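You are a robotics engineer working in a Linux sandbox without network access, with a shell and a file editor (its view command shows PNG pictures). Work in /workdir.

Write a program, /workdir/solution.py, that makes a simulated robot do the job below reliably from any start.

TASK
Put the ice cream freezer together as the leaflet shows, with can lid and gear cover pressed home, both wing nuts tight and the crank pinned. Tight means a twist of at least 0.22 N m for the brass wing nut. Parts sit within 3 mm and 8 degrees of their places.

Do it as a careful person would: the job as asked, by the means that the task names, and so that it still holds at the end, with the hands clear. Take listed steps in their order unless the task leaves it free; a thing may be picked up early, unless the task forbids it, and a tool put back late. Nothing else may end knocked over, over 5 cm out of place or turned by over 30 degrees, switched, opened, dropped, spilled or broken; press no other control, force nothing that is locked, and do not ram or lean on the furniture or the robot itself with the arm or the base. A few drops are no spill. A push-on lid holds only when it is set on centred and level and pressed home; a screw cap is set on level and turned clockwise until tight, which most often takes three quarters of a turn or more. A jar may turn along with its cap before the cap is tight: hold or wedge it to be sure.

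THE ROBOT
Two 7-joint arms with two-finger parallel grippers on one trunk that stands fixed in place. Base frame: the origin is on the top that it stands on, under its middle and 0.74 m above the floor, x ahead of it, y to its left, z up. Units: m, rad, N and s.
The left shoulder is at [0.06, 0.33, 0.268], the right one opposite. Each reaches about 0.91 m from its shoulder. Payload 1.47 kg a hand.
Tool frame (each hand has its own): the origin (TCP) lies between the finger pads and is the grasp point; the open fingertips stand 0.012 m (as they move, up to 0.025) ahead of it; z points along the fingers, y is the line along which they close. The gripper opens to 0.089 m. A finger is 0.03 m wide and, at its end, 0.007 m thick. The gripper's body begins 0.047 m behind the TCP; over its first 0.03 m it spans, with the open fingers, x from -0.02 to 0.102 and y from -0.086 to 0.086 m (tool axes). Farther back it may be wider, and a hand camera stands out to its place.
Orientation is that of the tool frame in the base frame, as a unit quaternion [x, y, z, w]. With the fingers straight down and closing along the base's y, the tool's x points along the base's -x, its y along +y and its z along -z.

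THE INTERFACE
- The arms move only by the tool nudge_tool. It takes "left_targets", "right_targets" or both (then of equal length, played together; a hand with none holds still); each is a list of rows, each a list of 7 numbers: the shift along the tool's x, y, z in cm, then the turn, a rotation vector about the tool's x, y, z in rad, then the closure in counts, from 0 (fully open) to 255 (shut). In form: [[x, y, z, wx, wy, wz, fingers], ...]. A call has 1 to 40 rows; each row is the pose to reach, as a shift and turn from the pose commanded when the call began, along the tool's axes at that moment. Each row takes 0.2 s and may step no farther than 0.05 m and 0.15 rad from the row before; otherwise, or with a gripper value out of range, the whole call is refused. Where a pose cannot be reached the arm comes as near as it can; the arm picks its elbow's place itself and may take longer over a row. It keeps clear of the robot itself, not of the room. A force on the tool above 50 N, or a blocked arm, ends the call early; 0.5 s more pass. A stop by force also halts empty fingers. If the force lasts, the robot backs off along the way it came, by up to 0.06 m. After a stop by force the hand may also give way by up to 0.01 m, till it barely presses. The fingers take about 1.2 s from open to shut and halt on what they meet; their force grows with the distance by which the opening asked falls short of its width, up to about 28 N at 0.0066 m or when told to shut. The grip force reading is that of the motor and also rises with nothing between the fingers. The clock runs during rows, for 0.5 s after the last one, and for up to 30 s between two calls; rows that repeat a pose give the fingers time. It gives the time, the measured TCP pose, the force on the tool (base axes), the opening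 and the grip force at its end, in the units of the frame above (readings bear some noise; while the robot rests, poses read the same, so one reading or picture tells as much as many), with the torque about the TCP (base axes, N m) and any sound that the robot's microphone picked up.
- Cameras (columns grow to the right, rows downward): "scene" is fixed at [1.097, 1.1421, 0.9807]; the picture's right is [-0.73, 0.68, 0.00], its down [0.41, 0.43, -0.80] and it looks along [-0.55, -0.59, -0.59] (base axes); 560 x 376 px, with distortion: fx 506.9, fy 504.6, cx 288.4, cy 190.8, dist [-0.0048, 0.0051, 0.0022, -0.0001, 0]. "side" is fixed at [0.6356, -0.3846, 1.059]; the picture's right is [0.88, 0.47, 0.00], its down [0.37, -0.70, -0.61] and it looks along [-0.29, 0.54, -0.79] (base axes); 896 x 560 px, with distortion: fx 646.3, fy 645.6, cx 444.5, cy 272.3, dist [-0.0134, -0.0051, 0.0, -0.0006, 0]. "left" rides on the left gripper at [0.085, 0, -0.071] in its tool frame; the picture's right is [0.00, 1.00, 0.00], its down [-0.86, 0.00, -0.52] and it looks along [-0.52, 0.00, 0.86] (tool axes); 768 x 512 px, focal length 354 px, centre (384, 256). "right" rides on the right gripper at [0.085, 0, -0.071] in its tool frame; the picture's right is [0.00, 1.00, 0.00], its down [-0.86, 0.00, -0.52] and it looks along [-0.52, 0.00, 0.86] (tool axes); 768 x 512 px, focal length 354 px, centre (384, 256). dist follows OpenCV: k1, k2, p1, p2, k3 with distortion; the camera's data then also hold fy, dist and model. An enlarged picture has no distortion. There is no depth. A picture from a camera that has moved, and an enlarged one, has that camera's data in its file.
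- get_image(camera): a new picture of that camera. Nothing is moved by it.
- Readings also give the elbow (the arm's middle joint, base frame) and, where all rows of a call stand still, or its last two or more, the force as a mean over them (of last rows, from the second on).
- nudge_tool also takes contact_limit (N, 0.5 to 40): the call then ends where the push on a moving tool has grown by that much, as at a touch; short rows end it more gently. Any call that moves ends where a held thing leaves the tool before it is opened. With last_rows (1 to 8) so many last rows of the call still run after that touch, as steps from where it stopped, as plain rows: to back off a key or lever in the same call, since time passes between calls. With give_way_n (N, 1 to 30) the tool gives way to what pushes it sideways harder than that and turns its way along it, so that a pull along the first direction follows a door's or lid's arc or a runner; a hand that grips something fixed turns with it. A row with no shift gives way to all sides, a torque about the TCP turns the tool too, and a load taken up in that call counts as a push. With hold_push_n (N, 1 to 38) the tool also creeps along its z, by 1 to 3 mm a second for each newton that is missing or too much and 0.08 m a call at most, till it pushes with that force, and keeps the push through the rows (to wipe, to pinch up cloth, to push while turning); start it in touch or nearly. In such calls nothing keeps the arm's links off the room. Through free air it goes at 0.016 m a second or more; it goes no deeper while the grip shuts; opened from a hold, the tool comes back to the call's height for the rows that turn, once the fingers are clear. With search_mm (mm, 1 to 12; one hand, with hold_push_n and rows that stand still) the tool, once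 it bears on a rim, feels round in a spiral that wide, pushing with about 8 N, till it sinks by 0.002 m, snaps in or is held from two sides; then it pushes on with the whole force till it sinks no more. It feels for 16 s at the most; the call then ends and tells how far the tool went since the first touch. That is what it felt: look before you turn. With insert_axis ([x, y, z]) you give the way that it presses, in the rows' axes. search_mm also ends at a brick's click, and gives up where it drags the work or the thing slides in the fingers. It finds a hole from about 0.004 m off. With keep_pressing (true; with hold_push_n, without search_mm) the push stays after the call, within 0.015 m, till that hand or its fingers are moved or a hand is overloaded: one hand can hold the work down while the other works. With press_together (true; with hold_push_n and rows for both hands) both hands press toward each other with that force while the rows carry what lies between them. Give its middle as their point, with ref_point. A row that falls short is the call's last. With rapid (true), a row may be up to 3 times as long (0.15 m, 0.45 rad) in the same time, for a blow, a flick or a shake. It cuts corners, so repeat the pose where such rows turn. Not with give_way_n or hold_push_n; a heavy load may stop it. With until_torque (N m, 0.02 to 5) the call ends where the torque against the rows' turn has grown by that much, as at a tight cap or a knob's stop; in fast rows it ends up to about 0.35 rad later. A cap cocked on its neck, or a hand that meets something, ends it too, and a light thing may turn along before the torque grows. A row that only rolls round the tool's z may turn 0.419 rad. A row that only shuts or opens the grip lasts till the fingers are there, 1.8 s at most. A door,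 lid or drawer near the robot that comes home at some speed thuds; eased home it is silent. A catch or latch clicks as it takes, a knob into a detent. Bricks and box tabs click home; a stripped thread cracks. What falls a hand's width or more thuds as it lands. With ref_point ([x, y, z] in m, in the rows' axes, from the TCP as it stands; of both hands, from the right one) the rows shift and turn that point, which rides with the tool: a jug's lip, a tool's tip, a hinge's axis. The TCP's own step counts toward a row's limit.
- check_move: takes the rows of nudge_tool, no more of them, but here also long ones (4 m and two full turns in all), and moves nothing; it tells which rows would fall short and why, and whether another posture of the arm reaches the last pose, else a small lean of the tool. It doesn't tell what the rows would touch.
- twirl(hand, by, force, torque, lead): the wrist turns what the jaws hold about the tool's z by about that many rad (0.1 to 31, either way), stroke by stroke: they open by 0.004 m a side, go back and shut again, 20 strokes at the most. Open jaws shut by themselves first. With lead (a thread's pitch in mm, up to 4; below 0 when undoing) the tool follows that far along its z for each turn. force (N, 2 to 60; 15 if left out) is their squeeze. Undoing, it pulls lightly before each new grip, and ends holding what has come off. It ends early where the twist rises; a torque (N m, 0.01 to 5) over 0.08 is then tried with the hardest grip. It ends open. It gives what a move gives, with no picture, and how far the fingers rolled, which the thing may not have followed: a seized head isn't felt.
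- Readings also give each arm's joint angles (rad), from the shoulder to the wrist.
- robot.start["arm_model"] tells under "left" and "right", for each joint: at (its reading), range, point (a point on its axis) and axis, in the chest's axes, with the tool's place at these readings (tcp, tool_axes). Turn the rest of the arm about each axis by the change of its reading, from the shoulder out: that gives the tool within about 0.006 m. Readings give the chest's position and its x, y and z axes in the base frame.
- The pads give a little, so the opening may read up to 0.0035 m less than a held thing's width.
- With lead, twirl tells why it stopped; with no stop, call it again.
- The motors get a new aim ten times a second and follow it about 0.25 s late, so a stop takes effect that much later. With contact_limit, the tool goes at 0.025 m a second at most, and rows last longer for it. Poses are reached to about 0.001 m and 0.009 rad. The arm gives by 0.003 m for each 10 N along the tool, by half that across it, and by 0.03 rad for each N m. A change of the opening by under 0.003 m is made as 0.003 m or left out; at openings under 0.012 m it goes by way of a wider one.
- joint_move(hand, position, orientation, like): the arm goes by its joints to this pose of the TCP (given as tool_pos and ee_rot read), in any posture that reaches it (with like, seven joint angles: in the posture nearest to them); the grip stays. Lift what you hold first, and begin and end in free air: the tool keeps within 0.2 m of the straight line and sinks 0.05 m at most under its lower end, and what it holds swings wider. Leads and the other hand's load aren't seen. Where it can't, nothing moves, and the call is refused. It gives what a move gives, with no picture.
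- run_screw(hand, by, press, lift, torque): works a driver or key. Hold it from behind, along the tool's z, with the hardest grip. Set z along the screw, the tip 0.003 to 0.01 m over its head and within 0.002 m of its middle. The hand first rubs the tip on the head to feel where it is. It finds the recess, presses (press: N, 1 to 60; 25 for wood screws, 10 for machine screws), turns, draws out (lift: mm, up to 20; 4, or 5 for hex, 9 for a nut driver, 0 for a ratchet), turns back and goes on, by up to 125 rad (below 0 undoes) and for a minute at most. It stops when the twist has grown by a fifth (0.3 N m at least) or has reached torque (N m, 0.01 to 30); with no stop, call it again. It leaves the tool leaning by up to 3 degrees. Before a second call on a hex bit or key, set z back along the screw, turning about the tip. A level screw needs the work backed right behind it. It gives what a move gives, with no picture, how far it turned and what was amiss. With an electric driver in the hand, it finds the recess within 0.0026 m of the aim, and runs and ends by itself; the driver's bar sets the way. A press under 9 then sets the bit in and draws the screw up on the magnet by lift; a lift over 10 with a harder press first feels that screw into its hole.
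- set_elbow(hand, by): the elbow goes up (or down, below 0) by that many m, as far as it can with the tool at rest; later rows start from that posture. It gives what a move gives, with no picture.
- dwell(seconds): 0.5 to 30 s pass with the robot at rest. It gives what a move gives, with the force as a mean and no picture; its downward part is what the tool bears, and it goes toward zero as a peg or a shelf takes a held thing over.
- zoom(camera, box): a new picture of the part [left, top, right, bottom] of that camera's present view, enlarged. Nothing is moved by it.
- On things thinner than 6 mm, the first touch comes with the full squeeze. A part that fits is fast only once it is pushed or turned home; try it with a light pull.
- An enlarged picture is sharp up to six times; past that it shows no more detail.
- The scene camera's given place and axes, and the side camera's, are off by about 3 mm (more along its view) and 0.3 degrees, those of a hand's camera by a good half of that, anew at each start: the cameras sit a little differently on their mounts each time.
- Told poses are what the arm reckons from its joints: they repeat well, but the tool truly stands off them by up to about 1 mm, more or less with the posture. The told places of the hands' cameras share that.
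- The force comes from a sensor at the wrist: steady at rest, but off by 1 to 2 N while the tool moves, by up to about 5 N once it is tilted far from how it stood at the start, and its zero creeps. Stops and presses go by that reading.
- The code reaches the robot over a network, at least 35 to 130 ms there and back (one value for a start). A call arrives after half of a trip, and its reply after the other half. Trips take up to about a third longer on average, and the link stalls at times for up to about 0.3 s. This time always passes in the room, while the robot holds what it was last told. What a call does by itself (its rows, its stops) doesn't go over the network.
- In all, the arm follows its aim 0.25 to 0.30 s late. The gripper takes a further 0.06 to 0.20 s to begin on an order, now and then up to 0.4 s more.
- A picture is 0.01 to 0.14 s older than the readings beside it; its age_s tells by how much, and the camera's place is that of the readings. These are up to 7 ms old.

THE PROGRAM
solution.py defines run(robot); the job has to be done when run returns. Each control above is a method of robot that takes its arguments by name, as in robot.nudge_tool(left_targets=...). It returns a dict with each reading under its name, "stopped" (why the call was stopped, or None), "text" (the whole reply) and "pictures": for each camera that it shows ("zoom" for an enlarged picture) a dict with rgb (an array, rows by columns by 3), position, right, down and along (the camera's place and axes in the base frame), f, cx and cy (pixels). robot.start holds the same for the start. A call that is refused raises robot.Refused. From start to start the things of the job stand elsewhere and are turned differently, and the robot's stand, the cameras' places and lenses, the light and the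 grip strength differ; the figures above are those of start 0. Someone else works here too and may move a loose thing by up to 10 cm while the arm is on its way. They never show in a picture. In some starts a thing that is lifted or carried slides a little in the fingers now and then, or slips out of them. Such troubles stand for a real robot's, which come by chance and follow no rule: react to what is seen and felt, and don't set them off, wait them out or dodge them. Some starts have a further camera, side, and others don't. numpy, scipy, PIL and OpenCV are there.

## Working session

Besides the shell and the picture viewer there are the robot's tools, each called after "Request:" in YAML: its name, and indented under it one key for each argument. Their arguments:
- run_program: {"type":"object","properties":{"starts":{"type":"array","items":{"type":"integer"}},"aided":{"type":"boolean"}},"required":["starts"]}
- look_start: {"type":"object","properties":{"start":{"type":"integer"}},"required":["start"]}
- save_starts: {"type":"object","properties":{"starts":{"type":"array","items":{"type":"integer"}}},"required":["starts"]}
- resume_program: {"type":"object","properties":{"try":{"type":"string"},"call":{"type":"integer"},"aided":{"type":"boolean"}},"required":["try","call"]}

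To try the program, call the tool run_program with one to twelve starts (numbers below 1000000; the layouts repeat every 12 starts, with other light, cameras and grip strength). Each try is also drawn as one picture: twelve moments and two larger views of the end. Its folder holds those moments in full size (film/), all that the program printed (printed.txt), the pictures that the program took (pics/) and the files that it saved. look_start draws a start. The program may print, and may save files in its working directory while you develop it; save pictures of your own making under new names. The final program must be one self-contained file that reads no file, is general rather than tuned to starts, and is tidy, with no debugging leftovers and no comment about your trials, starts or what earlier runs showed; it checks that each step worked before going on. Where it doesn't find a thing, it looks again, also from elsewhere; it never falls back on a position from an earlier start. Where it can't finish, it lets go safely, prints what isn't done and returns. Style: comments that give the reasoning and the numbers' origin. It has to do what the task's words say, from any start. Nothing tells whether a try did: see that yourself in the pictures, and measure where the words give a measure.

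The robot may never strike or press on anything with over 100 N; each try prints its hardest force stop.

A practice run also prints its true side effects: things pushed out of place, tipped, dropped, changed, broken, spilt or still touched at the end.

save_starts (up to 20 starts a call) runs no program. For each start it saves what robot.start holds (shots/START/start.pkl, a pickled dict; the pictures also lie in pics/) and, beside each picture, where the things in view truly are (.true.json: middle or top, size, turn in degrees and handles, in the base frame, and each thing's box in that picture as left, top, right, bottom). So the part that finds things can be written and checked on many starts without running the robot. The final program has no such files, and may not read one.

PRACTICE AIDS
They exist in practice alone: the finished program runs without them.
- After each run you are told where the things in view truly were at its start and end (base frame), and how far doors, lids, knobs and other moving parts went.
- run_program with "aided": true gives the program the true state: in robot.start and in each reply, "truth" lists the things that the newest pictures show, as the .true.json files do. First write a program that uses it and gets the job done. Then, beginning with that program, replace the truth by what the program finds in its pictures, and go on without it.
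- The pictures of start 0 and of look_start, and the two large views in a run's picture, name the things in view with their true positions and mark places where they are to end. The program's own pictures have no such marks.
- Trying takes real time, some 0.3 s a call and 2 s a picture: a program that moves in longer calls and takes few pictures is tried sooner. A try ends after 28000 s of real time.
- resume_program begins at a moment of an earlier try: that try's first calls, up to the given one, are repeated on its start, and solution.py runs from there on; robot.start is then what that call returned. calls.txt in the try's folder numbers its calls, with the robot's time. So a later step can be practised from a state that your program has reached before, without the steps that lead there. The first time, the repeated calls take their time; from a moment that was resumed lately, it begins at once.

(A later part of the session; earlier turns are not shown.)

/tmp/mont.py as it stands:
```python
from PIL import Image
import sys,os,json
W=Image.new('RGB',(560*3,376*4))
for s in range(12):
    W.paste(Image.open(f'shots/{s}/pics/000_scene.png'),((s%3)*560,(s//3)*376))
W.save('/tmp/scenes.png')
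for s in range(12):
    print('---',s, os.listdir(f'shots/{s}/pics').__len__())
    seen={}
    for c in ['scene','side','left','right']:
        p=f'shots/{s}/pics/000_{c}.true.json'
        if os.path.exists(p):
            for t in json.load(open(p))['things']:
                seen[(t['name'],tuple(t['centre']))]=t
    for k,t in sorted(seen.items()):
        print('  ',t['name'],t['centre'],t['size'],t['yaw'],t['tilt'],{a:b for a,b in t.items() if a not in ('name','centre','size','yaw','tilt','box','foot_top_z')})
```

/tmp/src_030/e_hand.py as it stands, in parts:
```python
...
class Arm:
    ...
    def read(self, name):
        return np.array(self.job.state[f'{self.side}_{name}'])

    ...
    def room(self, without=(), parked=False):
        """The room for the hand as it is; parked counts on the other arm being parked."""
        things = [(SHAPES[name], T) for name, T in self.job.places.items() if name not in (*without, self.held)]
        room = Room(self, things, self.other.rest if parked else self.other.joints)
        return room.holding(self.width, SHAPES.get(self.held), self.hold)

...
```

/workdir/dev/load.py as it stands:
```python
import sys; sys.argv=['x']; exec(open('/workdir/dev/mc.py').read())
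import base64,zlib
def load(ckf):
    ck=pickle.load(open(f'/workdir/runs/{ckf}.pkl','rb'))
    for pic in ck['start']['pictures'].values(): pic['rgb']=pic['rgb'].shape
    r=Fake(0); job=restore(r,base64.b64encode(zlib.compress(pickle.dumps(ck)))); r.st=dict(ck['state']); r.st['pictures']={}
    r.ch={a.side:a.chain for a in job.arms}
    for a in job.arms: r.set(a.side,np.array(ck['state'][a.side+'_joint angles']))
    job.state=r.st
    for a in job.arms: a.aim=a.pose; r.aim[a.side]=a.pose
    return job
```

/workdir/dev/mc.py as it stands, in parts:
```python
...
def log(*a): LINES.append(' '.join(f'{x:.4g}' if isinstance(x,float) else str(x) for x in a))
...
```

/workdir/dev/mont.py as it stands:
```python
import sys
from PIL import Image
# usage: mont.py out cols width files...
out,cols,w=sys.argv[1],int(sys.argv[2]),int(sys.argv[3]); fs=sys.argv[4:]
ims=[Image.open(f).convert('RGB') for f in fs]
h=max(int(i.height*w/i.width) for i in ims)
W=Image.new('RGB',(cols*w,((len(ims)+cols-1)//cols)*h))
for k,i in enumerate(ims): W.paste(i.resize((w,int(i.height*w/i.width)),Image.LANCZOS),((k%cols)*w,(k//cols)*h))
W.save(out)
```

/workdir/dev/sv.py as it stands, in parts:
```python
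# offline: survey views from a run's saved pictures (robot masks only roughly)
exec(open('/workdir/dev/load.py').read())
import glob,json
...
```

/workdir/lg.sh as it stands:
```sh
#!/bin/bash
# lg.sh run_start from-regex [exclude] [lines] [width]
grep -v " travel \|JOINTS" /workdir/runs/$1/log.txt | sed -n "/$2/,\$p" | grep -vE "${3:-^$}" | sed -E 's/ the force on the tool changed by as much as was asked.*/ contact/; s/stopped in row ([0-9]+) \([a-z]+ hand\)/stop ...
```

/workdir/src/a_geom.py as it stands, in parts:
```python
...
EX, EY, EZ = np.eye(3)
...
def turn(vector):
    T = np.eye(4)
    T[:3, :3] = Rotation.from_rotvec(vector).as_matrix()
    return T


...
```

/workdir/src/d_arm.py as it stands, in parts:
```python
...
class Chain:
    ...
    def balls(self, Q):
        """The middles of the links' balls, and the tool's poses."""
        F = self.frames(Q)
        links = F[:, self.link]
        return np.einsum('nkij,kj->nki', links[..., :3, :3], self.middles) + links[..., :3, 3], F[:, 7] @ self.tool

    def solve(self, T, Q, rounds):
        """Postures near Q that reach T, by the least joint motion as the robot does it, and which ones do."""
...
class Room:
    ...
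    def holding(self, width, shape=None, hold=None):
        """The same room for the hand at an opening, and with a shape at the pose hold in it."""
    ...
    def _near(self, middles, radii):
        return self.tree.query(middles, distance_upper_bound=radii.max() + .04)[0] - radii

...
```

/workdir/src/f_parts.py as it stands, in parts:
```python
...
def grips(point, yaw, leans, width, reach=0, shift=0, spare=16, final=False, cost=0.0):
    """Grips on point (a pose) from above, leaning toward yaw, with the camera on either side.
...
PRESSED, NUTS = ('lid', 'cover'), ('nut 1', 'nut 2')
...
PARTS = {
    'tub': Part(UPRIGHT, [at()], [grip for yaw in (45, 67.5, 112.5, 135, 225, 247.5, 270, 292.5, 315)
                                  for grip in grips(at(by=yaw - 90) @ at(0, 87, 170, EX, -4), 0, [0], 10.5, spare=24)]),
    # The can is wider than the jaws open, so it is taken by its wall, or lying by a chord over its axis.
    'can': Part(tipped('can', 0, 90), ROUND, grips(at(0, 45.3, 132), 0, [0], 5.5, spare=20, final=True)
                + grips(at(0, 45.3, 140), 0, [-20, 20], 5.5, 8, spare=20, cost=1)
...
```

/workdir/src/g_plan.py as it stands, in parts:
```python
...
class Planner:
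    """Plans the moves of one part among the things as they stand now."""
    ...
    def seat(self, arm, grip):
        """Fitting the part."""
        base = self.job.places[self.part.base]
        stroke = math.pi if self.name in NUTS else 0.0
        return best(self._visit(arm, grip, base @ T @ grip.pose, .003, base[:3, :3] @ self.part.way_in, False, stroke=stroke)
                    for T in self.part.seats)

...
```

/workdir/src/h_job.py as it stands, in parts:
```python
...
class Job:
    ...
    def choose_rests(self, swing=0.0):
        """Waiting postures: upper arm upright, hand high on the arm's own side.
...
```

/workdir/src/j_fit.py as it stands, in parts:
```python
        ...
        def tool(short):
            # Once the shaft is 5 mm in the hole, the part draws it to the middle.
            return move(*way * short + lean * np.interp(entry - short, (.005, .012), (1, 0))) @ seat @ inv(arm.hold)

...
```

```bash
cd /workdir; ./lg.sh 036_start63 "INSTALL nut 2" "rate nut|jaws" 130 170 | sed -n '/SHORT nut 2/,/RESULT nut 2/p'; echo; ./lg.sh 036_start61 "INSTALL nut 1" "rate nut|jaws" 130 170 | sed -n '1,/RESULT nut 1/p' | grep -v "close_in\|locate nut"
```

```text
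SHORT nut 2 8.11 lean [0. 0. 0.]
494 t=836.9 stroke l [409. 227.9 244.3] F [-1. -0.1 4.] Mz 0.03 w=18.0 {'hold_push_n': 3, 'until_torque': 0.1} 
 fit#175 screw nut n=1 q=[0.79] d= [-0.07 -0.25 -0.24] r= [0.22 -0.05 0.56]
498 t=843.6 screw l [408.7 228.5 244.4] F [-0.3 -0.2 1.6] Mz 0. w=55.9 
500 t=848.4 stroke l [408.5 227.4 243.9] F [0.7 -0.8 1.8] Mz 0.03 w=18.0 {'hold_push_n': 3, 'until_torque': 0.1} 
 fit#176 screw nut n=1 q=[0.79] d= [0.06 -0.12 0.12] r= [0.13 0.07 0.3]
504 t=855.0 screw l [408.3 227.4 244.4] F [-0.5 -0.7 1.] Mz 0. w=55.9 
506 t=859.4 stroke l [408.7 228.1 243.8] F [-0.1 -0.7 1.5] Mz 0.04 w=18.0 {'hold_push_n': 3, 'until_torque': 0.1} 
 fit#177 screw nut n=1 q=[0.81] d= [0.02 -0.04 -0.22] r= [0.17 0.11 -0.02]
510 t=866.1 screw l [408.4 227.7 244.1] F [-0.3 -0.3 1.] Mz 0. w=55.9 
512 t=870.4 stroke l [408.7 228.2 243.4] F [-0.8 0. 3.4] Mz 0.03 w=18.0 {'hold_push_n': 3, 'until_torque': 0.1} 
 fit#178 screw nut n=1 q=[0.79] d= [0.13 -0.03 -0.09] r= [0.1 0.13 0.29]
516 t=877.3 screw l [408.6 227.8 242.5] F [-0.2 -0.9 1.] Mz 0. w=55.9 
518 t=881.6 stroke l [408.6 227.9 241.8] F [-0.6 -0.4 3.5] Mz 0.01 w=18.0 {'hold_push_n': 3, 'until_torque': 0.1} 
 fit#179 screw nut n=1 q=[0.79] d= [-0.25 -0.1 -0.12] r= [0.09 0. -0.14]
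522 t=888.5 screw l [408.4 227.4 243.] F [-0.2 -0.6 1.4] Mz 0. w=55.9 
524 t=892.9 stroke l [408.7 228.2 242.3] F [0.6 -0.6 1.4] Mz 0.04 w=18.0 {'hold_push_n': 3, 'until_torque': 0.1} 
 fit#180 screw nut n=1 q=[0.82] d= [0.22 0.05 0.05] r= [0.08 -0.04 0.13]
528 t=899.6 screw l [408.8 228. 241.8] F [-0.4 -0.3 1.3] Mz 0.01 w=55.9 
530 t=904.3 stroke l [408.6 227.5 240.9] F [-0.2 -0.8 1.6] Mz 0.01 w=18.0 {'hold_push_n': 3, 'until_torque': 0.1} 
 fit#181 screw nut n=1 q=[0.82] d= [-0.04 -0.13 -0.48] r= [0.13 -0.05 0.32]
534 t=911.0 screw l [408.9 227.4 241.] F [-0.2 -0.6 1.4] Mz 0.01 w=55.9 
536 t=915.4 stroke l [408.6 228.1 240.3] F [-2.1 2. 2.6] Mz 0.04 w=18.0 {'hold_push_n': 3, 'until_torque': 0.1} 
 fit#182 screw nut n=1 q=[0.79] d= [-0. -0. -0.03] r= [0.16 -0.02 0.29]
540 t=922.0 screw l [408.4 227.6 240.3] F [-0.3 -0.7 1.3] Mz 0.01 w=55.9 
542 t=926.4 stroke l [408.7 228.3 239.9] F [0. -0.2 1.6] Mz 0.05 w=18.0 {'hold_push_n': 3, 'until_torque': 0.1} 
 fit#183 screw nut n=1 q=[0.78] d= [-0.02 -0.01 0.07] r= [0.05 -0.04 0.13]
546 t=933.1 screw l [408.7 227.9 239.9] F [-0.3 -0.3 1.3] Mz 0.01 w=55.9 
548 t=937.5 stroke l [408.5 227.7 239.1] F [-1.2 -0.1 4.1] Mz -0.02 w=18.0 {'hold_push_n': 3, 'until_torque': 0.1} 
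 fit#184 screw nut n=1 q=[0.81] d= [-0.17 -0.09 -0.36] r= [0.11 -0.05 -0.11]
552 t=944.2 screw l [408.6 227.6 238.8] F [-0.2 -0.2 1.7] Mz 0.01 w=55.9 
554 t=951.7 stroke l [408.5 228. 238.2] F [-0.1 -0.5 2.] Mz 0.02 w=18.0 {'hold_push_n': 3, 'until_torque': 0.1} 
 fit#185 screw nut n=1 q=[0.77] d= [-0.01 0.03 0.06] r= [0.1 -0.02 0.26]
558 t=958.5 screw l [408.2 228. 238.7] F [-0.2 -0.3 1.4] Mz 0. w=55.9 
560 t=966.0 stroke l [408.5 227.7 237.9] F [-1. -0.2 4.5] Mz 0.1 w=18.0 {'hold_push_n': 3, 'until_torque': 0.1} 
 fit#186 screw nut n=1 q=[0.76] d= [0.05 0.03 -0.02] r= [0.09 0.04 0.41]
564 t=972.7 screw l [408.3 227.9 237.8] F [-0.3 -0.5 1.2] Mz 0.01 w=55.9 
566 t=976.1 stroke l [409. 228.2 238.2] F [0.1 0.6 2.3] Mz 0.03 w=14.8 {'hold_push_n': 3, 'until_torque': 0.1} stop5: the torque grew by the amount asked; the commanded p
567 t=977.3 stroke l [408.4 227.7 238.2] F [-0.4 -0.5 1.3] Mz 0. w=0.0 
568 t=978.5 stroke l [408.5 227.7 238.1] F [-0.2 -0.5 1.6] Mz 0. w=0.0 
569 t=979.6 stroke l [408.4 227.7 238.] F [-0.1 -0.7 1.2] Mz 0. w=0.0 
570 t=980.8 stroke l [408.4 227.7 238.] F [-0.5 -0.5 1.7] Mz 0. w=0.0 
571 t=982.0 stroke l [408.4 227.6 237.9] F [-0.2 -0.6 1.6] Mz 0.01 w=0.0 
572 t=983.1 stroke l [408.4 227.6 237.8] F [-0.3 -0.5 1.2] Mz 0. w=0.0 
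573 t=984.3 stroke l [408.4 227.7 237.8] F [-0.1 -0.5 1.5] Mz 0.01 w=0.0 
574 t=985.5 stroke l [408.4 227.6 237.7] F [-0.3 -0.5 1.5] Mz 0.01 w=0.0 
575 t=990.3 stroke l [408.1 228.3 230.4] F [-0.1 -0.2 1.3] Mz 0. w=0.0 {'hold_push_n': 3, 'until_torque': 0.1} 
 fit#187 screw nut n=1 q=[0.09] d= [-0.43 -0.07 -0.42] r= [0. -0.01 -16.32]
 fit#188 screw nut n=1 q=[0.09] d= [-0.54 -0.17 -1.25] r= [-0. -0.02 49.98]
 fit#189 screw nut n=1 q=[0.06] d= [-0.11 0.14 0.91] r= [-0.02 0. -31.2]
 fit#190 screw nut n=1 q=[0.11] d= [-0.5 -0.11 -0.72] r= [-0. 0. 25.66]
PRINT the nut 2 is not where it was; trying again
579 t=996.3 recover l [407.7 228.8 280.8] F [-0.5 -0.5 1.2] Mz 0. w=56.4 cl15 
 fit#191 examine frame n=2 q=[0.18 0.26] d= [2.45 4.83 -0.08] r= [0.09 -0.01 -0.06]
 detect frame 2 (0,) [] 0.2s
 detect frame 3 (0,) [] 0.2s
 detect frame 3 (0,) [array([327., 288., 216.])] 0.3s

#### INSTALL nut 1
PLAN nut 1 cost 13.5 left grip 16 stop [350. 74. 9.] 81.5s
227 t=439.9 lift l [410.1 229.7 66.6] F [0.9 0.3 -0.1] Mz 0.05 w=48.0 
234 t=448.2 lay l [339.7 80.3 33.] F [0.7 0.6 0.2] Mz 0.06 w=48.0 cl8 
235 t=450.4 lay l [340.3 80.3 27.9] F [0.7 0.3 0.7] Mz 0.04 w=48.0 cl3 stop8: contact
237 t=453.3 release l [348.4 75. 45.2] F [0.6 0.4 0.2] Mz 0.04 w=59.6 
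238 t=454.3 release l [368.6 63.2 89.2] F [0.8 0.5 0.4] Mz 0.05 w=59.6 
PLAN nut 1 cost 10.2 right grip 3 stop [339. 77. 0.] 6.2s
253 t=482.6 lift r [329.7 83.2 63.9] F [0.2 0.3 -0.3] Mz -0.01 w=47.2 
264 t=497.9 lay r [339.3 77.3 37.8] F [0.5 -0.9 0.] Mz -0.09 w=47.2 cl8 
265 t=500.3 lay r [340. 77.2 31.3] F [0. -0.6 0.7] Mz -0.06 w=47.2 cl3 stop9: contact
267 t=503.2 release r [357. 72.8 40.6] F [0.1 -1. 0.1] Mz -0.12 w=59.2 
268 t=504.2 release r [399. 61.7 63.4] F [0. -0.3 -0.3] Mz -0.04 w=59.2 
PLAN nut 1 cost 7.1 left grip 0 stop False 1.2s
283 t=526.1 lift l [340.3 76.7 68.] F [0. -0.4 -0.6] Mz -0.01 w=18.0 
295 t=545.0 sight l [151. 214.4 266.7] F [-0.2 -0.3 -0.1] Mz -0.01 w=18.0 
298 t=548.1 sight l [190.8 294.9 267.3] F [0. -0.4 -0.3] Mz -0.01 w=18.0 
301 t=550.5 sight l [190.6 254.1 267.1] F [0.2 -0.4 -0.6] Mz -0.01 w=18.0 
 fit#77 sight tub n=2 q=[0.68 0.55] d= [0.24 -0.97 0.5] r= [-0.01 -0.01 -0.12]
302 t=551.8 insert l [191.3 254. 258.8] F [0.3 -0.5 -0.3] Mz -0.01 w=18.0 cl10 
304 t=553.3 insert l [191.2 254. 250.6] F [0.1 -0.2 -0.3] Mz 0. w=18.0 
305 t=555.4 insert l [191.2 253.5 245.3] F [0.1 -0.7 0.5] Mz -0.01 w=18.0 cl5 stop8: contact
SHORT nut 1 8.186 lean [0. 0. 0.]
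306 t=559.1 stroke l [190.8 253.4 244.5] F [-2. 0.6 3.2] Mz 0.03 w=18.0 {'hold_push_n': 3, 'until_torque': 0.1} 
 fit#80 screw nut n=1 q=[0.79] d= [-0.33 -0.03 -0.3] r= [0.02 -0.07 0.25]
310 t=565.9 screw l [191.1 253.7 244.6] F [0. -0.3 0.1] Mz 0. w=56.0 
312 t=570.4 stroke l [190.7 253.4 244.] F [-0.7 0.3 2.9] Mz 0.02 w=16.4 {'hold_push_n': 3, 'until_torque': 0.1} 
 fit#81 screw nut n=1 q=[0.69] d= [-0.12 -0. -0.11] r= [-0.01 -0.08 21.86]
316 t=576.6 screw l [191.4 253.3 244.5] F [0.2 -0.4 0.2] Mz -0.01 w=56.0 
318 t=581.5 stroke l [190.7 253.7 243.8] F [-0.6 0.5 2.6] Mz 0.03 w=16.8 {'hold_push_n': 3, 'until_torque': 0.1} 
 fit#82 screw nut n=1 q=[0.69] d= [-0.17 0.11 0.08] r= [0.06 0.06 -0.33]
322 t=587.7 screw l [190.8 253.9 243.1] F [-0.1 -0.3 0.] Mz 0. w=56.0 
324 t=592.2 stroke l [190.9 253.8 242.8] F [-1.4 0.5 3.1] Mz 0.02 w=16.8 {'hold_push_n': 3, 'until_torque': 0.1} 
 fit#83 screw nut n=1 q=[0.72] d= [-0.1 -0.04 -0.23] r= [0. -0.07 -0.25]
328 t=598.4 screw l [190.3 253.5 243.] F [0. -0.1 0.] Mz -0.01 w=56.0 
330 t=602.9 stroke l [191. 253.8 242.5] F [3.4 0.8 2.6] Mz 0.02 w=16.8 {'hold_push_n': 3, 'until_torque': 0.1} 
 fit#84 screw nut n=1 q=[0.7] d= [-0.12 -0.01 -0.04] r= [-0.01 -0.03 0.24]
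334 t=609.7 screw l [190.5 253.6 242.2] F [0.2 -0.2 0.1] Mz -0.02 w=56.0 
336 t=614.6 stroke l [190.7 253.6 241.5] F [-1.6 0.4 3.5] Mz 0.02 w=16.8 {'hold_push_n': 3, 'until_torque': 0.1} 
 fit#85 screw nut n=1 q=[0.71] d= [-0.11 -0.02 0.04] r= [0.07 -0.09 1.22]
340 t=620.8 screw l [190. 253.7 242.] F [-0.3 -0.2 0.2] Mz 0. w=56.0 
342 t=625.4 stroke l [190.6 254.2 241.7] F [1.3 3.5 1.] Mz 0.03 w=16.8 {'hold_push_n': 3, 'until_torque': 0.1} 
 fit#86 screw nut n=1 q=[0.69] d= [-0.28 0.55 0.1] r= [0.03 -0.04 -0.11]
346 t=631.7 screw l [190.6 254.8 241.7] F [0.2 -0.5 -0.2] Mz -0.01 w=56.0 
348 t=637.2 stroke l [190.3 254.5 241.4] F [-0.7 -0.3 3.2] Mz 0.03 w=16.8 {'hold_push_n': 3, 'until_torque': 0.1} 
 fit#87 screw nut n=1 q=[0.7] d= [0.01 0.21 -0.36] r= [-0.03 -0.07 -0.17]
352 t=643.6 screw l [190. 255.2 240.4] F [0. -0.3 0.] Mz -0.01 w=56.0 
354 t=648.5 stroke l [190.1 254.9 239.9] F [-1.6 0.5 3.6] Mz 0.02 w=16.8 {'hold_push_n': 3, 'until_torque': 0.1} 
 fit#88 screw nut n=1 q=[0.69] d= [-0.47 0.4 -0.12] r= [0.09 -0.02 0.31]
358 t=654.6 screw l [189.2 255.1 240.6] F [0.3 -0.1 -0.1] Mz -0.01 w=56.0 
360 t=659.7 stroke l [189.8 255.5 239.9] F [1.4 -3.3 2.6] Mz 0. w=16.8 {'hold_push_n': 3, 'until_torque': 0.1} 
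 fit#89 screw nut n=1 q=[0.72] d= [-0.34 0.45 -0.41] r= [0.04 -0.11 -0.32]
364 t=666.9 screw l [189.3 255.8 239.3] F [-0.7 0. 0.1] Mz -0.01 w=56.0 
366 t=678.0 stroke l [186.8 255. 238.7] F [-6.9 -3.7 3.2] Mz 0.02 w=16.8 {'hold_push_n': 3, 'until_torque': 0.1} 
 fit#90 screw nut n=1 q=[0.25] d= [-0.26 0.93 0.71] r= [0.04 -0.01 -0.17]
 fit#91 screw nut n=1 q=[0.26] d= [-0.22 0.93 0.7] r= [0.02 -0.03 36.02]
 fit#92 screw nut n=1 q=[0.68] d= [-0.16 0.93 0.61] r= [0.12 -0.02 -14.53]
370 t=684.9 screw l [187.4 254.8 240.1] F [-4.7 -5.2 1.2] Mz 0.06 w=57.6 
372 t=693.6 stroke l [186.7 257.7 247.2] F [3.1 4.4 2.3] Mz 0.06 w=6.8 {'hold_push_n': 3, 'until_torque': 0.1} 
 fit#93 screw nut n=1 q=[0.17] d= [-0.08 0.32 0.35] r= [-0.02 -0.02 30.05]
 fit#94 screw nut n=1 q=[0.2] d= [-0.09 0.19 -0.03] r= [-0.01 -0.01 -8.38]
 fit#95 screw nut n=1 q=[0.09] d= [0.14 -0.12 0.46] r= [0.03 0. -55.43]
 fit#96 screw nut n=1 q=[0.18] d= [-0.07 0.34 0.32] r= [-0.04 -0.01 -21.52]
PRINT the nut 1 is not where it was; trying again
376 t=700.1 recover l [185. 255.8 296.4] F [0.4 -0.3 -0.3] Mz -0.01 w=56.4 cl15 
 fit#97 examine frame n=2 q=[0.65 0.67] d= [-6.32 -4.57 -0.11] r= [0.22 0. 4.59]
 fit#98 examine nut n=2 q=[0.25 0.26] d= [0.92 -2.27 0.65] r= [0.09 -0.07 0.76]
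 fit#99 examine nut n=2 q=[0.22 0.24] d= [0.88 -2.19 1.03] r= [-2.74 0.78 4.52]
 fit#100 examine nut n=2 q=[0.08 0.11] d= [-1.56 -3. 0.02] r= [-0.03 -0.03 7.68]
 fit#101 examine nut n=2 q=[0.21 0.18] d= [0.47 -2.16 -6.2] r= [-7.69 -1.22 11.52]
 fit#102 examine nut n=2 q=[0.35 0.33] d= [0.92 -2.25 0.64] r= [0.08 -0.04 4.16]
 fit#103 examine nut n=2 q=[0.68 0.75] d= [0.84 -2.25 0.91] r= [-0.33 -0.35 15.85]
 fit#104 examine nut n=2 q=[0.44 0.14] d= [-0.74 -4.16 -0.27] r= [-0.17 -0.1 15.3]
 fit#105 examine nut n=2 q=[0.68 0.75] d= [0.83 -2.25 -7.05] r= [-0.29 -0.33 15.88]
 fit#106 examine nut n=2 q=[0.66 0.73] d= [0.91 -2.25 0.73] r= [0.05 -0.34 -13.94]
 fit#107 examine nut n=2 q=[0.16 0.3] d= [-2.05 -2.89 0.03] r= [0.04 0.06 -9.87]
 fit#108 examine nut n=2 q=[0.7 0.73] d= [0.85 -2.26 -7.16] r= [0.18 -0.45 -13.99]
 fit#109 examine nut n=2 q=[0.29 0.34] d= [0.94 -2.25 0.65] r= [0.11 -0. -5.34]
 fit#110 examine nut n=2 q=[0.25 0.23] d= [0.82 -2.24 0.56] r= [-8.36 -0.35 0.22]
 fit#111 examine nut n=2 q=[0.15 0.16] d= [-1.1 -3.59 -0.19] r= [0. -0.03 0.56]
 fit#112 examine nut n=2 q=[0.3 0.36] d= [0.59 -2.86 -6.21] r= [3.52 0.75 -4.9]
 fit#113 examine nut n=2 q=[0.28 0.3] d= [0.94 -2.27 0.56] r= [0.14 -0.14 -4.22]
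 fit#114 examine nut n=2 q=[0.27 0.35] d= [0.85 -2.36 0.81] r= [0.58 -0.61 -5.24]
 fit#115 examine nut n=2 q=[0.11 0.16] d= [-1.74 -3.36 -0.11] r= [-0. -0.03 -1.13]
 fit#116 examine nut n=2 q=[0.27 0.32] d= [0.79 -2.43 -7.07] r= [0.66 -0.68 -3.92]
 fit#117 examine nut n=2 q=[0.26 0.27] d= [0.95 -2.26 0.51] r= [0.15 -0.15 0.34]
 fit#118 examine nut n=2 q=[0.26 0.27] d= [0.95 -2.32 1.02] r= [-0.1 0.82 -3.58]
 fit#119 examine nut n=2 q=[0.16 0.11] d= [-0.94 -3.85 -0.23] r= [-0.02 -0.01 2.59]
 fit#120 examine nut n=2 q=[0.23 0.29] d= [0.88 -2.27 -6.96] r= [-0.11 0.27 4.09]
399 t=740.6 rejoin r [192.3 240.6 238.8] F [0.1 0. 0.] Mz 0.01 w=56.4 cl6 
400 t=741.5 screw r [192.4 240.8 239.2] F [0.2 -0.2 0.2] Mz 0. w=56.4 
402 t=750.0 stroke r [192.5 241.4 238.2] F [-0.7 -0.5 3.3] Mz 0.04 w=17.2 {'hold_push_n': 3, 'until_torque': 0.1} 
 fit#122 screw nut n=1 q=[0.72] d= [0.13 0.14 -0.06] r= [0.04 0.03 -1.77]
406 t=757.0 screw r [192.8 240.8 237.7] F [0.1 -0.4 0.1] Mz 0.01 w=56.4 
408 t=761.0 stroke r [192.3 241. 237.3] F [-0.1 0.5 0.4] Mz -0.11 w=16.8 {'hold_push_n': 3, 'until_torque': 0.1} stop9: the torque grew by the amount asked; the commanded
409 t=762.2 stroke r [192.3 240.9 237.3] F [0.2 -0.3 0.4] Mz 0.18 w=16.8 
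410 t=763.4 stroke r [192.3 240.9 237.3] F [0.6 0. 0.1] Mz 0.23 w=16.8 
411 t=764.7 stroke r [192.1 240.9 237.5] F [0.2 -1.2 0.9] Mz 0.22 w=17.2 
412 t=766.0 stroke r [192.1 240.9 237.5] F [0. -1.3 1.1] Mz 0.2 w=17.2 
413 t=767.2 stroke r [192. 240.8 237.5] F [0.4 0.7 0.1] Mz 0.24 w=17.2 
414 t=768.5 stroke r [191.9 240.8 237.5] F [0.6 0. 0.2] Mz 0.26 w=17.6 
415 t=769.7 stroke r [191.9 240.8 237.5] F [0.6 0.6 -0.1] Mz 0.21 w=17.6 
416 t=770.9 stroke r [191.8 240.8 237.4] F [0.2 -1.3 1.3] Mz 0.15 w=17.6 
417 t=772.2 stroke r [191.8 240.8 237.4] F [0.7 0.3 0.1] Mz 0.17 w=18.0 
418 t=773.4 stroke r [191.7 240.8 237.4] F [0.2 -0.7 0.9] Mz 0.12 w=18.0 
419 t=774.7 stroke r [191.7 240.8 237.4] F [0.3 0.4 0.6] Mz 0.12 w=18.0 
420 t=775.9 stroke r [191.7 240.8 237.4] F [0.6 0.4 0.3] Mz 0.12 w=18.0 
421 t=777.2 stroke r [191.7 240.8 237.4] F [0.6 0.2 0.2] Mz 0.1 w=18.0 
422 t=778.4 stroke r [191.6 240.9 237.4] F [0.6 0.6 0.] Mz 0.1 w=18.0 
423 t=779.7 stroke r [191.6 240.9 237.4] F [0.1 0.2 0.2] Mz 0.07 w=18.0 
424 t=780.9 stroke r [191.6 240.9 237.4] F [0.7 0.7 0.] Mz 0.08 w=18.0 
425 t=782.2 stroke r [191.7 240.8 237.6] F [0.1 -0.6 0.9] Mz -0.02 w=17.6 
426 t=783.5 stroke r [192.9 240.9 237.5] F [0.6 0.2 0.8] Mz -0.27 w=16.8 {'hold_push_n': 3, 'until_torque': 0.1} stop4: the torque grew by the amount asked; the commanded
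427 t=784.7 stroke r [192.7 240.9 237.5] F [0.4 -0.1 0.1] Mz 0.04 w=16.8 
```

```bash
cd /workdir; ./lg.sh 036_start63 "^56[0-9] t" "rate nut|examine nut" 48 170 | grep -v "^5\(6[89]\|7[0-4]\)"; echo; ./lg.sh 036_start61 "^42[67] t" "rate nut|jaws" 30 170 | sed -n '1,/RESULT nut 1/p'; R=runs/036_start63; python3 dev/mont.py /tmp/m.png 3 560 $R/f185_nut.jpg $R/f186_nut.jpg $R/f187_nut.jpg $R/f191_frame.jpg
```

```text
560 t=966.0 stroke l [408.5 227.7 237.9] F [-1. -0.2 4.5] Mz 0.1 w=18.0 {'hold_push_n': 3, 'until_torque': 0.1} 
561 t=967.4 jaws l [408.4 227.8 237.2] F [-0.4 -0.8 1.7] Mz 0. w=55.9 
 fit#186 screw nut n=1 q=[0.76] d= [0.05 0.03 -0.02] r= [0.09 0.04 0.41]
564 t=972.7 screw l [408.3 227.9 237.8] F [-0.3 -0.5 1.2] Mz 0.01 w=55.9 
565 t=974.3 jaws l [408.6 228. 238.7] F [1.3 -0.8 1.5] Mz 0. w=18.0 
566 t=976.1 stroke l [409. 228.2 238.2] F [0.1 0.6 2.3] Mz 0.03 w=14.8 {'hold_push_n': 3, 'until_torque': 0.1} stop5: the torque grew by the amount asked; the commanded p
567 t=977.3 stroke l [408.4 227.7 238.2] F [-0.4 -0.5 1.3] Mz 0. w=0.0 
575 t=990.3 stroke l [408.1 228.3 230.4] F [-0.1 -0.2 1.3] Mz 0. w=0.0 {'hold_push_n': 3, 'until_torque': 0.1} 
576 t=992.0 jaws l [408.4 228.4 230.4] F [0.8 -1. 3.5] Mz 0.02 w=56.8 
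 fit#187 screw nut n=1 q=[0.09] d= [-0.43 -0.07 -0.42] r= [0. -0.01 -16.32]
 fit#188 screw nut n=1 q=[0.09] d= [-0.54 -0.17 -1.25] r= [-0. -0.02 49.98]
 fit#189 screw nut n=1 q=[0.06] d= [-0.11 0.14 0.91] r= [-0.02 0. -31.2]
 fit#190 screw nut n=1 q=[0.11] d= [-0.5 -0.11 -0.72] r= [-0. 0. 25.66]
PRINT the nut 2 is not where it was; trying again
579 t=996.3 recover l [407.7 228.8 280.8] F [-0.5 -0.5 1.2] Mz 0. w=56.4 cl15 
581 t=1000.6 jaws l [240.7 396.1 413.] F [-0.1 -0.5 0.9] Mz 0.06 w=88.4 
 fit#191 examine frame n=2 q=[0.18 0.26] d= [2.45 4.83 -0.08] r= [0.09 -0.01 -0.06]
 detect frame 2 (0,) [] 0.2s
 detect frame 3 (0,) [] 0.2s
 detect frame 3 (0,) [array([327., 288., 216.])] 0.3s
 fit#192 examine frame n=2 q=[0.74 0.56] d= [-0.06 -0.27 0.15] r= [-0.12 0.01 -0.06]
609 t=1037.0 jaws r [459.8 -559.4 455.4] F [-0.1 -1.1 0.4] Mz 0.02 w=55.9 
 fit#216 locate nut n=1 q=[0.76] d= [0.41 -0.63 0.27] r= [-0.27 0.08 -0.27]
614 t=1044.2 rejoin r [401.7 195.1 237.4] F [0. -0.8 0.1] Mz 0. w=55.9 cl6 
615 t=1047.6 screw r [401.3 195.2 237.9] F [-0.2 -0.2 0.3] Mz 0. w=55.9 
616 t=1049.2 jaws r [401.5 195.5 238.] F [0.8 0.5 0.] Mz 0. w=18.0 
617 t=1051.0 stroke r [401.4 195.4 237.9] F [-0.5 -1.2 3.4] Mz 0.03 w=18.0 {'hold_push_n': 3, 'until_torque': 0.1} 
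618 t=1052.3 jaws r [401.4 195.2 235.9] F [-0.4 -0.3 0.1] Mz -0.01 w=55.9 
 fit#217 screw nut n=1 q=[0.79] d= [-0.42 0.26 0.67] r= [0.06 -0.08 0.58]
621 t=1057.7 screw r [401.2 195.8 238.] F [-0.2 -0.6 0.2] Mz 0.01 w=55.9 
622 t=1059.4 jaws r [401.3 195.8 237.9] F [0.3 -0.6 0.2] Mz 0.01 w=18.0 
623 t=1062.3 stroke r [401.9 195.6 237.3] F [0.3 0.1 0.7] Mz -0.12 w=16.8 {'hold_push_n': 3, 'until_torque': 0.1} stop10: the torque grew by the amount asked; the command
624 t=1063.5 stroke r [401.9 195.6 237.3] F [0.2 -0.5 1.] Mz 0.1 w=16.8 
625 t=1064.6 stroke r [401.9 195.6 237.3] F [-0.1 -0.8 0.6] Mz 0.08 w=16.8 
626 t=1065.8 stroke r [401.9 195.6 237.3] F [-0.8 -1.2 1.3] Mz 0.19 w=16.8 
627 t=1067.0 stroke r [401.9 195.6 237.3] F [0.2 0.4 0.4] Mz 0.21 w=16.8 
628 t=1068.1 stroke r [401.8 195.6 237.2] F [-0.1 0.2 0.3] Mz 0.24 w=16.8 
629 t=1069.3 stroke r [401.8 195.6 237.2] F [0.2 -0.1 -0.1] Mz 0.27 w=16.8 
630 t=1070.5 stroke r [401.8 195.6 237.2] F [0.2 -0.7 0.4] Mz 0.29 w=16.8 
631 t=1071.7 stroke r [401.8 195.5 237.2] F [1. 0.3 0.2] Mz 0.3 w=16.8 
632 t=1072.8 stroke r [401.7 195.4 237.2] F [-0.2 -0.8 0.2] Mz 0.38 w=17.2 

426 t=783.5 stroke r [192.9 240.9 237.5] F [0.6 0.2 0.8] Mz -0.27 w=16.8 {'hold_push_n': 3, 'until_torque': 0.1} stop4: the torque grew by the amount asked; the commanded
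427 t=784.7 stroke r [192.7 240.9 237.5] F [0.4 -0.1 0.1] Mz 0.04 w=16.8 
428 t=786.0 stroke r [192.6 240.9 237.5] F [0.7 0. 0.5] Mz 0.23 w=16.8 
429 t=787.2 stroke r [192.6 240.9 237.5] F [0.9 0.3 0.2] Mz 0.35 w=16.8 
430 t=788.5 stroke r [192.5 241. 237.5] F [0.6 -0.1 0.5] Mz 0.5 w=17.2 
 fit#123 screw nut n=1 q=[0.35] d= [0.07 0.37 0.34] r= [-0.04 0.01 11.12]
 fit#124 screw nut n=1 q=[0.67] d= [-0.1 0.05 0.68] r= [-0.01 -0. 13.03]
434 t=792.8 screw r [192.5 240.8 307.5] F [0.3 -0.2 -0.5] Mz 0. w=56.0 
RESULT nut 1 in tub [-107.1 -2. 210.4] [-0.6 0.1 161.7] t=793 wall 1296 cpu 193 mem 387
```

View /tmp/m.png

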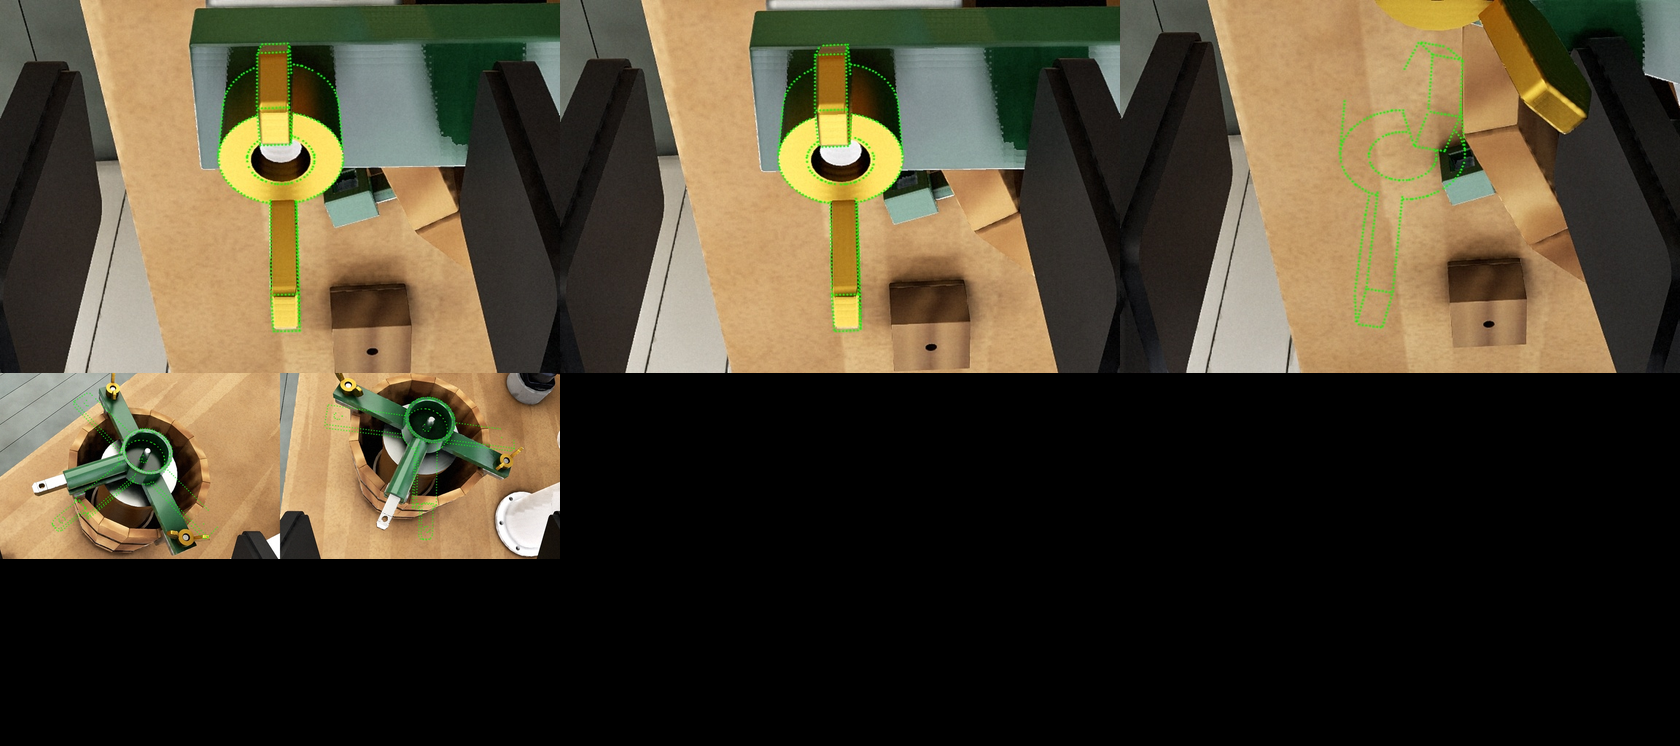

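```bash
cd /workdir; cat > /tmp/t1.py <<'EOF'
exec(open('/workdir/dev/load.py').read())
import glob
def parts(room,Q):
    chain=room.chain; middles,tools=chain.balls(Q); link,radii=chain.link,chain.radii
    hand = room.hand[:, :3] @ tools[:, :3, :3].transpose(0, 2, 1) + tools[:, None, :3, 3]
    def apart(a, ra, b, rb):
        square = (a ** 2).sum(-1)[..., None] + (b ** 2).sum(-1)[..., None, :] - 2 * a @ np.swapaxes(b, -1, -2)
        return (np.sqrt(np.maximum(square, 0)) - ra[:, None] - rb).min((1, 2))
    return ['%.0f'%(1e3*x.min()) for x in (apart(middles[:, link>=5], radii[link>=5], middles[:, link<=2], radii[link<=2]),apart(hand, room.hand[:, 3], middles[:, link <= 4], radii[link <= 4]),apart(hand,room.hand[:,3],room.bodies[:,:3],room.bodies[:,3]),room._near(middles[:,link==2],radii[link==2]))]
for run in sorted(os.listdir('/workdir/runs')):
    if run[:3] not in ('034','036'): continue
    fs=sorted(glob.glob(f'/workdir/runs/{run}/ck_*_nut1.pkl'))
    job=load(run+'/'+os.path.basename(fs[0])[:-4]); job.choose_rests()
    used=subprocess.getoutput(f"grep 'PLAN nut' /workdir/runs/{run}/log.txt | grep 'stop False' | awk '{{print $3 substr($6,1,1)}}' | tr '\n' ' '") if 'subprocess' in dir() else os.popen(f"grep 'PLAN nut' /workdir/runs/{run}/log.txt | grep 'stop False' | awk '{{print $3 substr($6,1,1)}}' | tr '\n' ' '").read()
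    row=[]
    for name in NUTS:
        pl=Planner(job,name)
        for arm in job.arms:
            v=pl.seat(arm,PARTS[name].grips[0])
            if v:
                Q=[v.posture]
                for a in np.linspace(0,math.pi,9): Q.append(arm.chain.solve(v.tool@turn(EZ*a),Q[-1][None],20)[0][0])
                Q=np.array(Q[1:])
                row.append(f'{name[-1]}{arm.side[0]} {v.cost:.1f} e{Q[:,3].max():.2f} '+'/'.join(parts(pl.rooms[arm].holding(.056),Q)))
    say(run[4:],used,' | '.join(row))
EOF
timeout 500 python3 /tmp/t1.py; for d in runs/03[46]*; do echo "$d $(grep ' stroke ' $d/log.txt | grep hold_push | grep -v stopped | awk '{print $1}' | while read n; do awk -v n=$n '$1==n-1{a=$2} $1==n{printf "%.0f ", $2-a}' $d/calls.txt; done)"; done
```

```text
start48 1l 2l  1l 6.4 e2.81 100/35/201/15 | 1r 5.5 e1.64 240/177/31/inf | 2l 3.2 e2.49 148/178/370/inf
start49 1l 2l  1l 5.9 e2.84 95/30/221/inf | 1r 5.2 e1.43 254/174/26/inf | 2l 3.2 e2.49 147/172/391/inf
start50 1r 2r  1l 5.0 e2.82 98/45/210/inf | 1r 4.1 e1.58 244/176/44/inf | 2l 2.8 e2.40 163/178/369/inf | 2r 3.8 e0.99 271/168/231/inf
start51 1l 2l  1l 7.5 e2.82 98/41/214/7 | 1r 4.5 e1.52 248/174/42/inf | 2l 2.8 e2.38 165/179/371/inf | 2r 3.7 e1.01 271/169/236/inf
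start52 1l 1l 2l 2l 2l  1l 4.9 e2.82 98/49/176/inf | 1r 5.1 e1.76 230/177/34/inf | 2l 3.5 e2.49 148/178/343/inf | 2r 4.0 e1.15 267/171/200/inf
start53 1l 2l  1l 4.6 e2.82 99/46/189/inf | 1r 4.3 e1.71 234/177/39/inf | 2l 3.1 e2.47 151/178/357/inf | 2r 3.7 e1.03 270/169/205/inf
start54 1r  1r 3.1 e1.83 224/178/203/inf | 2l 3.3 e1.71 234/177/242/inf | 2r 2.8 e1.95 197/178/316/inf
start55 1r 1r 2r  1l 5.7 e2.81 100/41/180/39 | 1r 4.5 e1.67 237/176/41/inf | 2l 3.5 e2.42 160/178/325/inf | 2r 3.6 e1.23 264/172/222/inf
start56 1r 2r  1r 4.8 e1.70 235/175/43/inf | 2l 3.7 e2.42 160/178/317/inf | 2r 3.5 e1.33 259/173/222/inf
start57  1l 2.8 e2.45 154/178/342/inf | 1r 3.9 e0.96 272/168/148/inf | 2l 2.7 e1.75 231/177/399/inf | 2r 3.6 e1.08 269/170/241/inf
start58 1l 2l  1l 5.2 e2.82 98/45/191/inf | 1r 4.2 e1.63 240/176/44/inf | 2l 2.7 e2.41 160/178/345/inf | 2r 3.5 e1.13 267/170/227/inf
start59 1l 2r  1l 5.5 e2.82 98/43/185/38 | 1r 3.9 e1.66 238/177/39/inf | 2l 2.8 e2.45 153/178/354/inf | 2r 3.6 e0.98 271/168/211/inf
start60 1r 2l  1l 5.9 e2.82 99/35/203/16 | 1r 5.1 e1.63 240/176/31/inf | 2l 3.3 e2.49 147/177/371/inf
start61 1l 2l  1l 5.7 e2.84 95/30/222/inf | 1r 5.4 e1.43 254/174/26/inf | 2l 3.0 e2.49 147/178/414/inf
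start62 1r 2l  1l 5.4 e2.82 99/44/216/inf | 1r 3.9 e1.53 248/176/46/inf | 2l 2.7 e2.38 165/179/354/inf | 2r 4.1 e0.91 273/166/239/inf
start63 1r 2l  1l 8.1 e2.82 98/34/217/4 | 1r 4.4 e1.49 250/174/41/inf | 2l 2.8 e2.38 165/179/357/inf | 2r 3.7 e0.98 271/168/238/inf
start64 1l 2l  1l 4.8 e2.81 99/43/162/inf | 1r 4.5 e1.76 230/177/37/inf | 2l 2.4 e2.48 150/178/323/inf | 2r 3.2 e1.16 266/171/202/inf
start65 1l 2l  1l 5.3 e2.82 98/36/173/inf | 1r 4.6 e1.71 234/177/37/inf | 2l 3.3 e2.47 150/178/333/inf | 2r 3.7 e1.03 270/169/204/inf
start66  1r 3.2 e1.67 237/177/196/inf | 2l 2.6 e1.78 228/178/272/inf | 2r 2.9 e1.83 224/178/279/inf
start69 1r 2l  1l 5.9 e2.44 117/125/364/inf | 1r 4.3 e0.95 272/167/148/inf | 2l 2.6 e1.75 231/178/400/inf | 2r 3.5 e1.06 269/169/239/inf
runs/034_start48 3 2 3 3 2 3 2 4 3 4 3 8 3 3 2 2 3 3 2 3 6 6 7 
runs/034_start49 8 3 3 3 3 3 3 2 3 3 8 6 8 8 2 3 3 3 3 3 3 3 3 8 8 
runs/034_start50 7 3 3 3 3 2 3 4 2 7 8 8 2 2 2 3 2 3 3 3 8 9 
runs/034_start51 2 4 2 3 3 2 3 3 4 3 6 6 3 3 3 2 3 3 3 3 4 8 6 7 
runs/034_start52 3 3 4 3 3 4 3 2 4 8 9 6 3 3 3 3 4 3 4 3 7 8 8 
runs/034_start53 8 3 3 3 3 3 2 3 3 3 3 8 7 4 4 3 3 4 4 3 10 10 8 9 
runs/034_start54 3 3 3 2 3 3 3 3 3 9 8 
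runs/034_start55 6 2 3 3 3 3 3 3 2 8 7 6 2 3 3 4 2 2 3 4 8 6 
runs/034_start56 2 3 3 3 4 3 3 4 4 8 8 3 3 3 3 2 3 3 3 3 4 3 
runs/034_start57 
runs/036_start58 8 3 3 3 2 3 3 3 3 9 6 6 8 3 3 3 3 3 3 3 3 6 8 
runs/036_start59 6 3 2 3 3 3 2 3 6 6 7 6 4 3 3 3 3 3 4 3 4 8 7 
runs/036_start60 7 4 3 4 4 3 3 2 4 8 6 8 3 2 2 2 3 2 2 2 2 6 6 
runs/036_start61 4 3 3 3 3 3 3 4 3 3 9 7 7 4 3 3 3 3 2 3 4 3 3 7 
runs/036_start62 6 3 3 3 3 3 3 2 4 8 8 3 4 4 3 3 3 3 3 6 8 8 
runs/036_start63 2 2 3 2 3 3 3 3 3 4 8 6 3 3 3 3 3 3 3 3 3 6 6 5 2 
runs/036_start64 2 2 3 2 3 3 2 3 6 6 6 6 2 4 3 3 3 2 3 4 6 7 6 
runs/036_start65 3 3 3 4 3 3 2 3 6 6 6 6 3 4 3 4 3 3 3 4 3 9 6 
runs/036_start66 
runs/036_start69 3 3 4 3 4 3 3 3 4 4 9 3 3 3 3 3 3 4 3 3 8 10 8 
```

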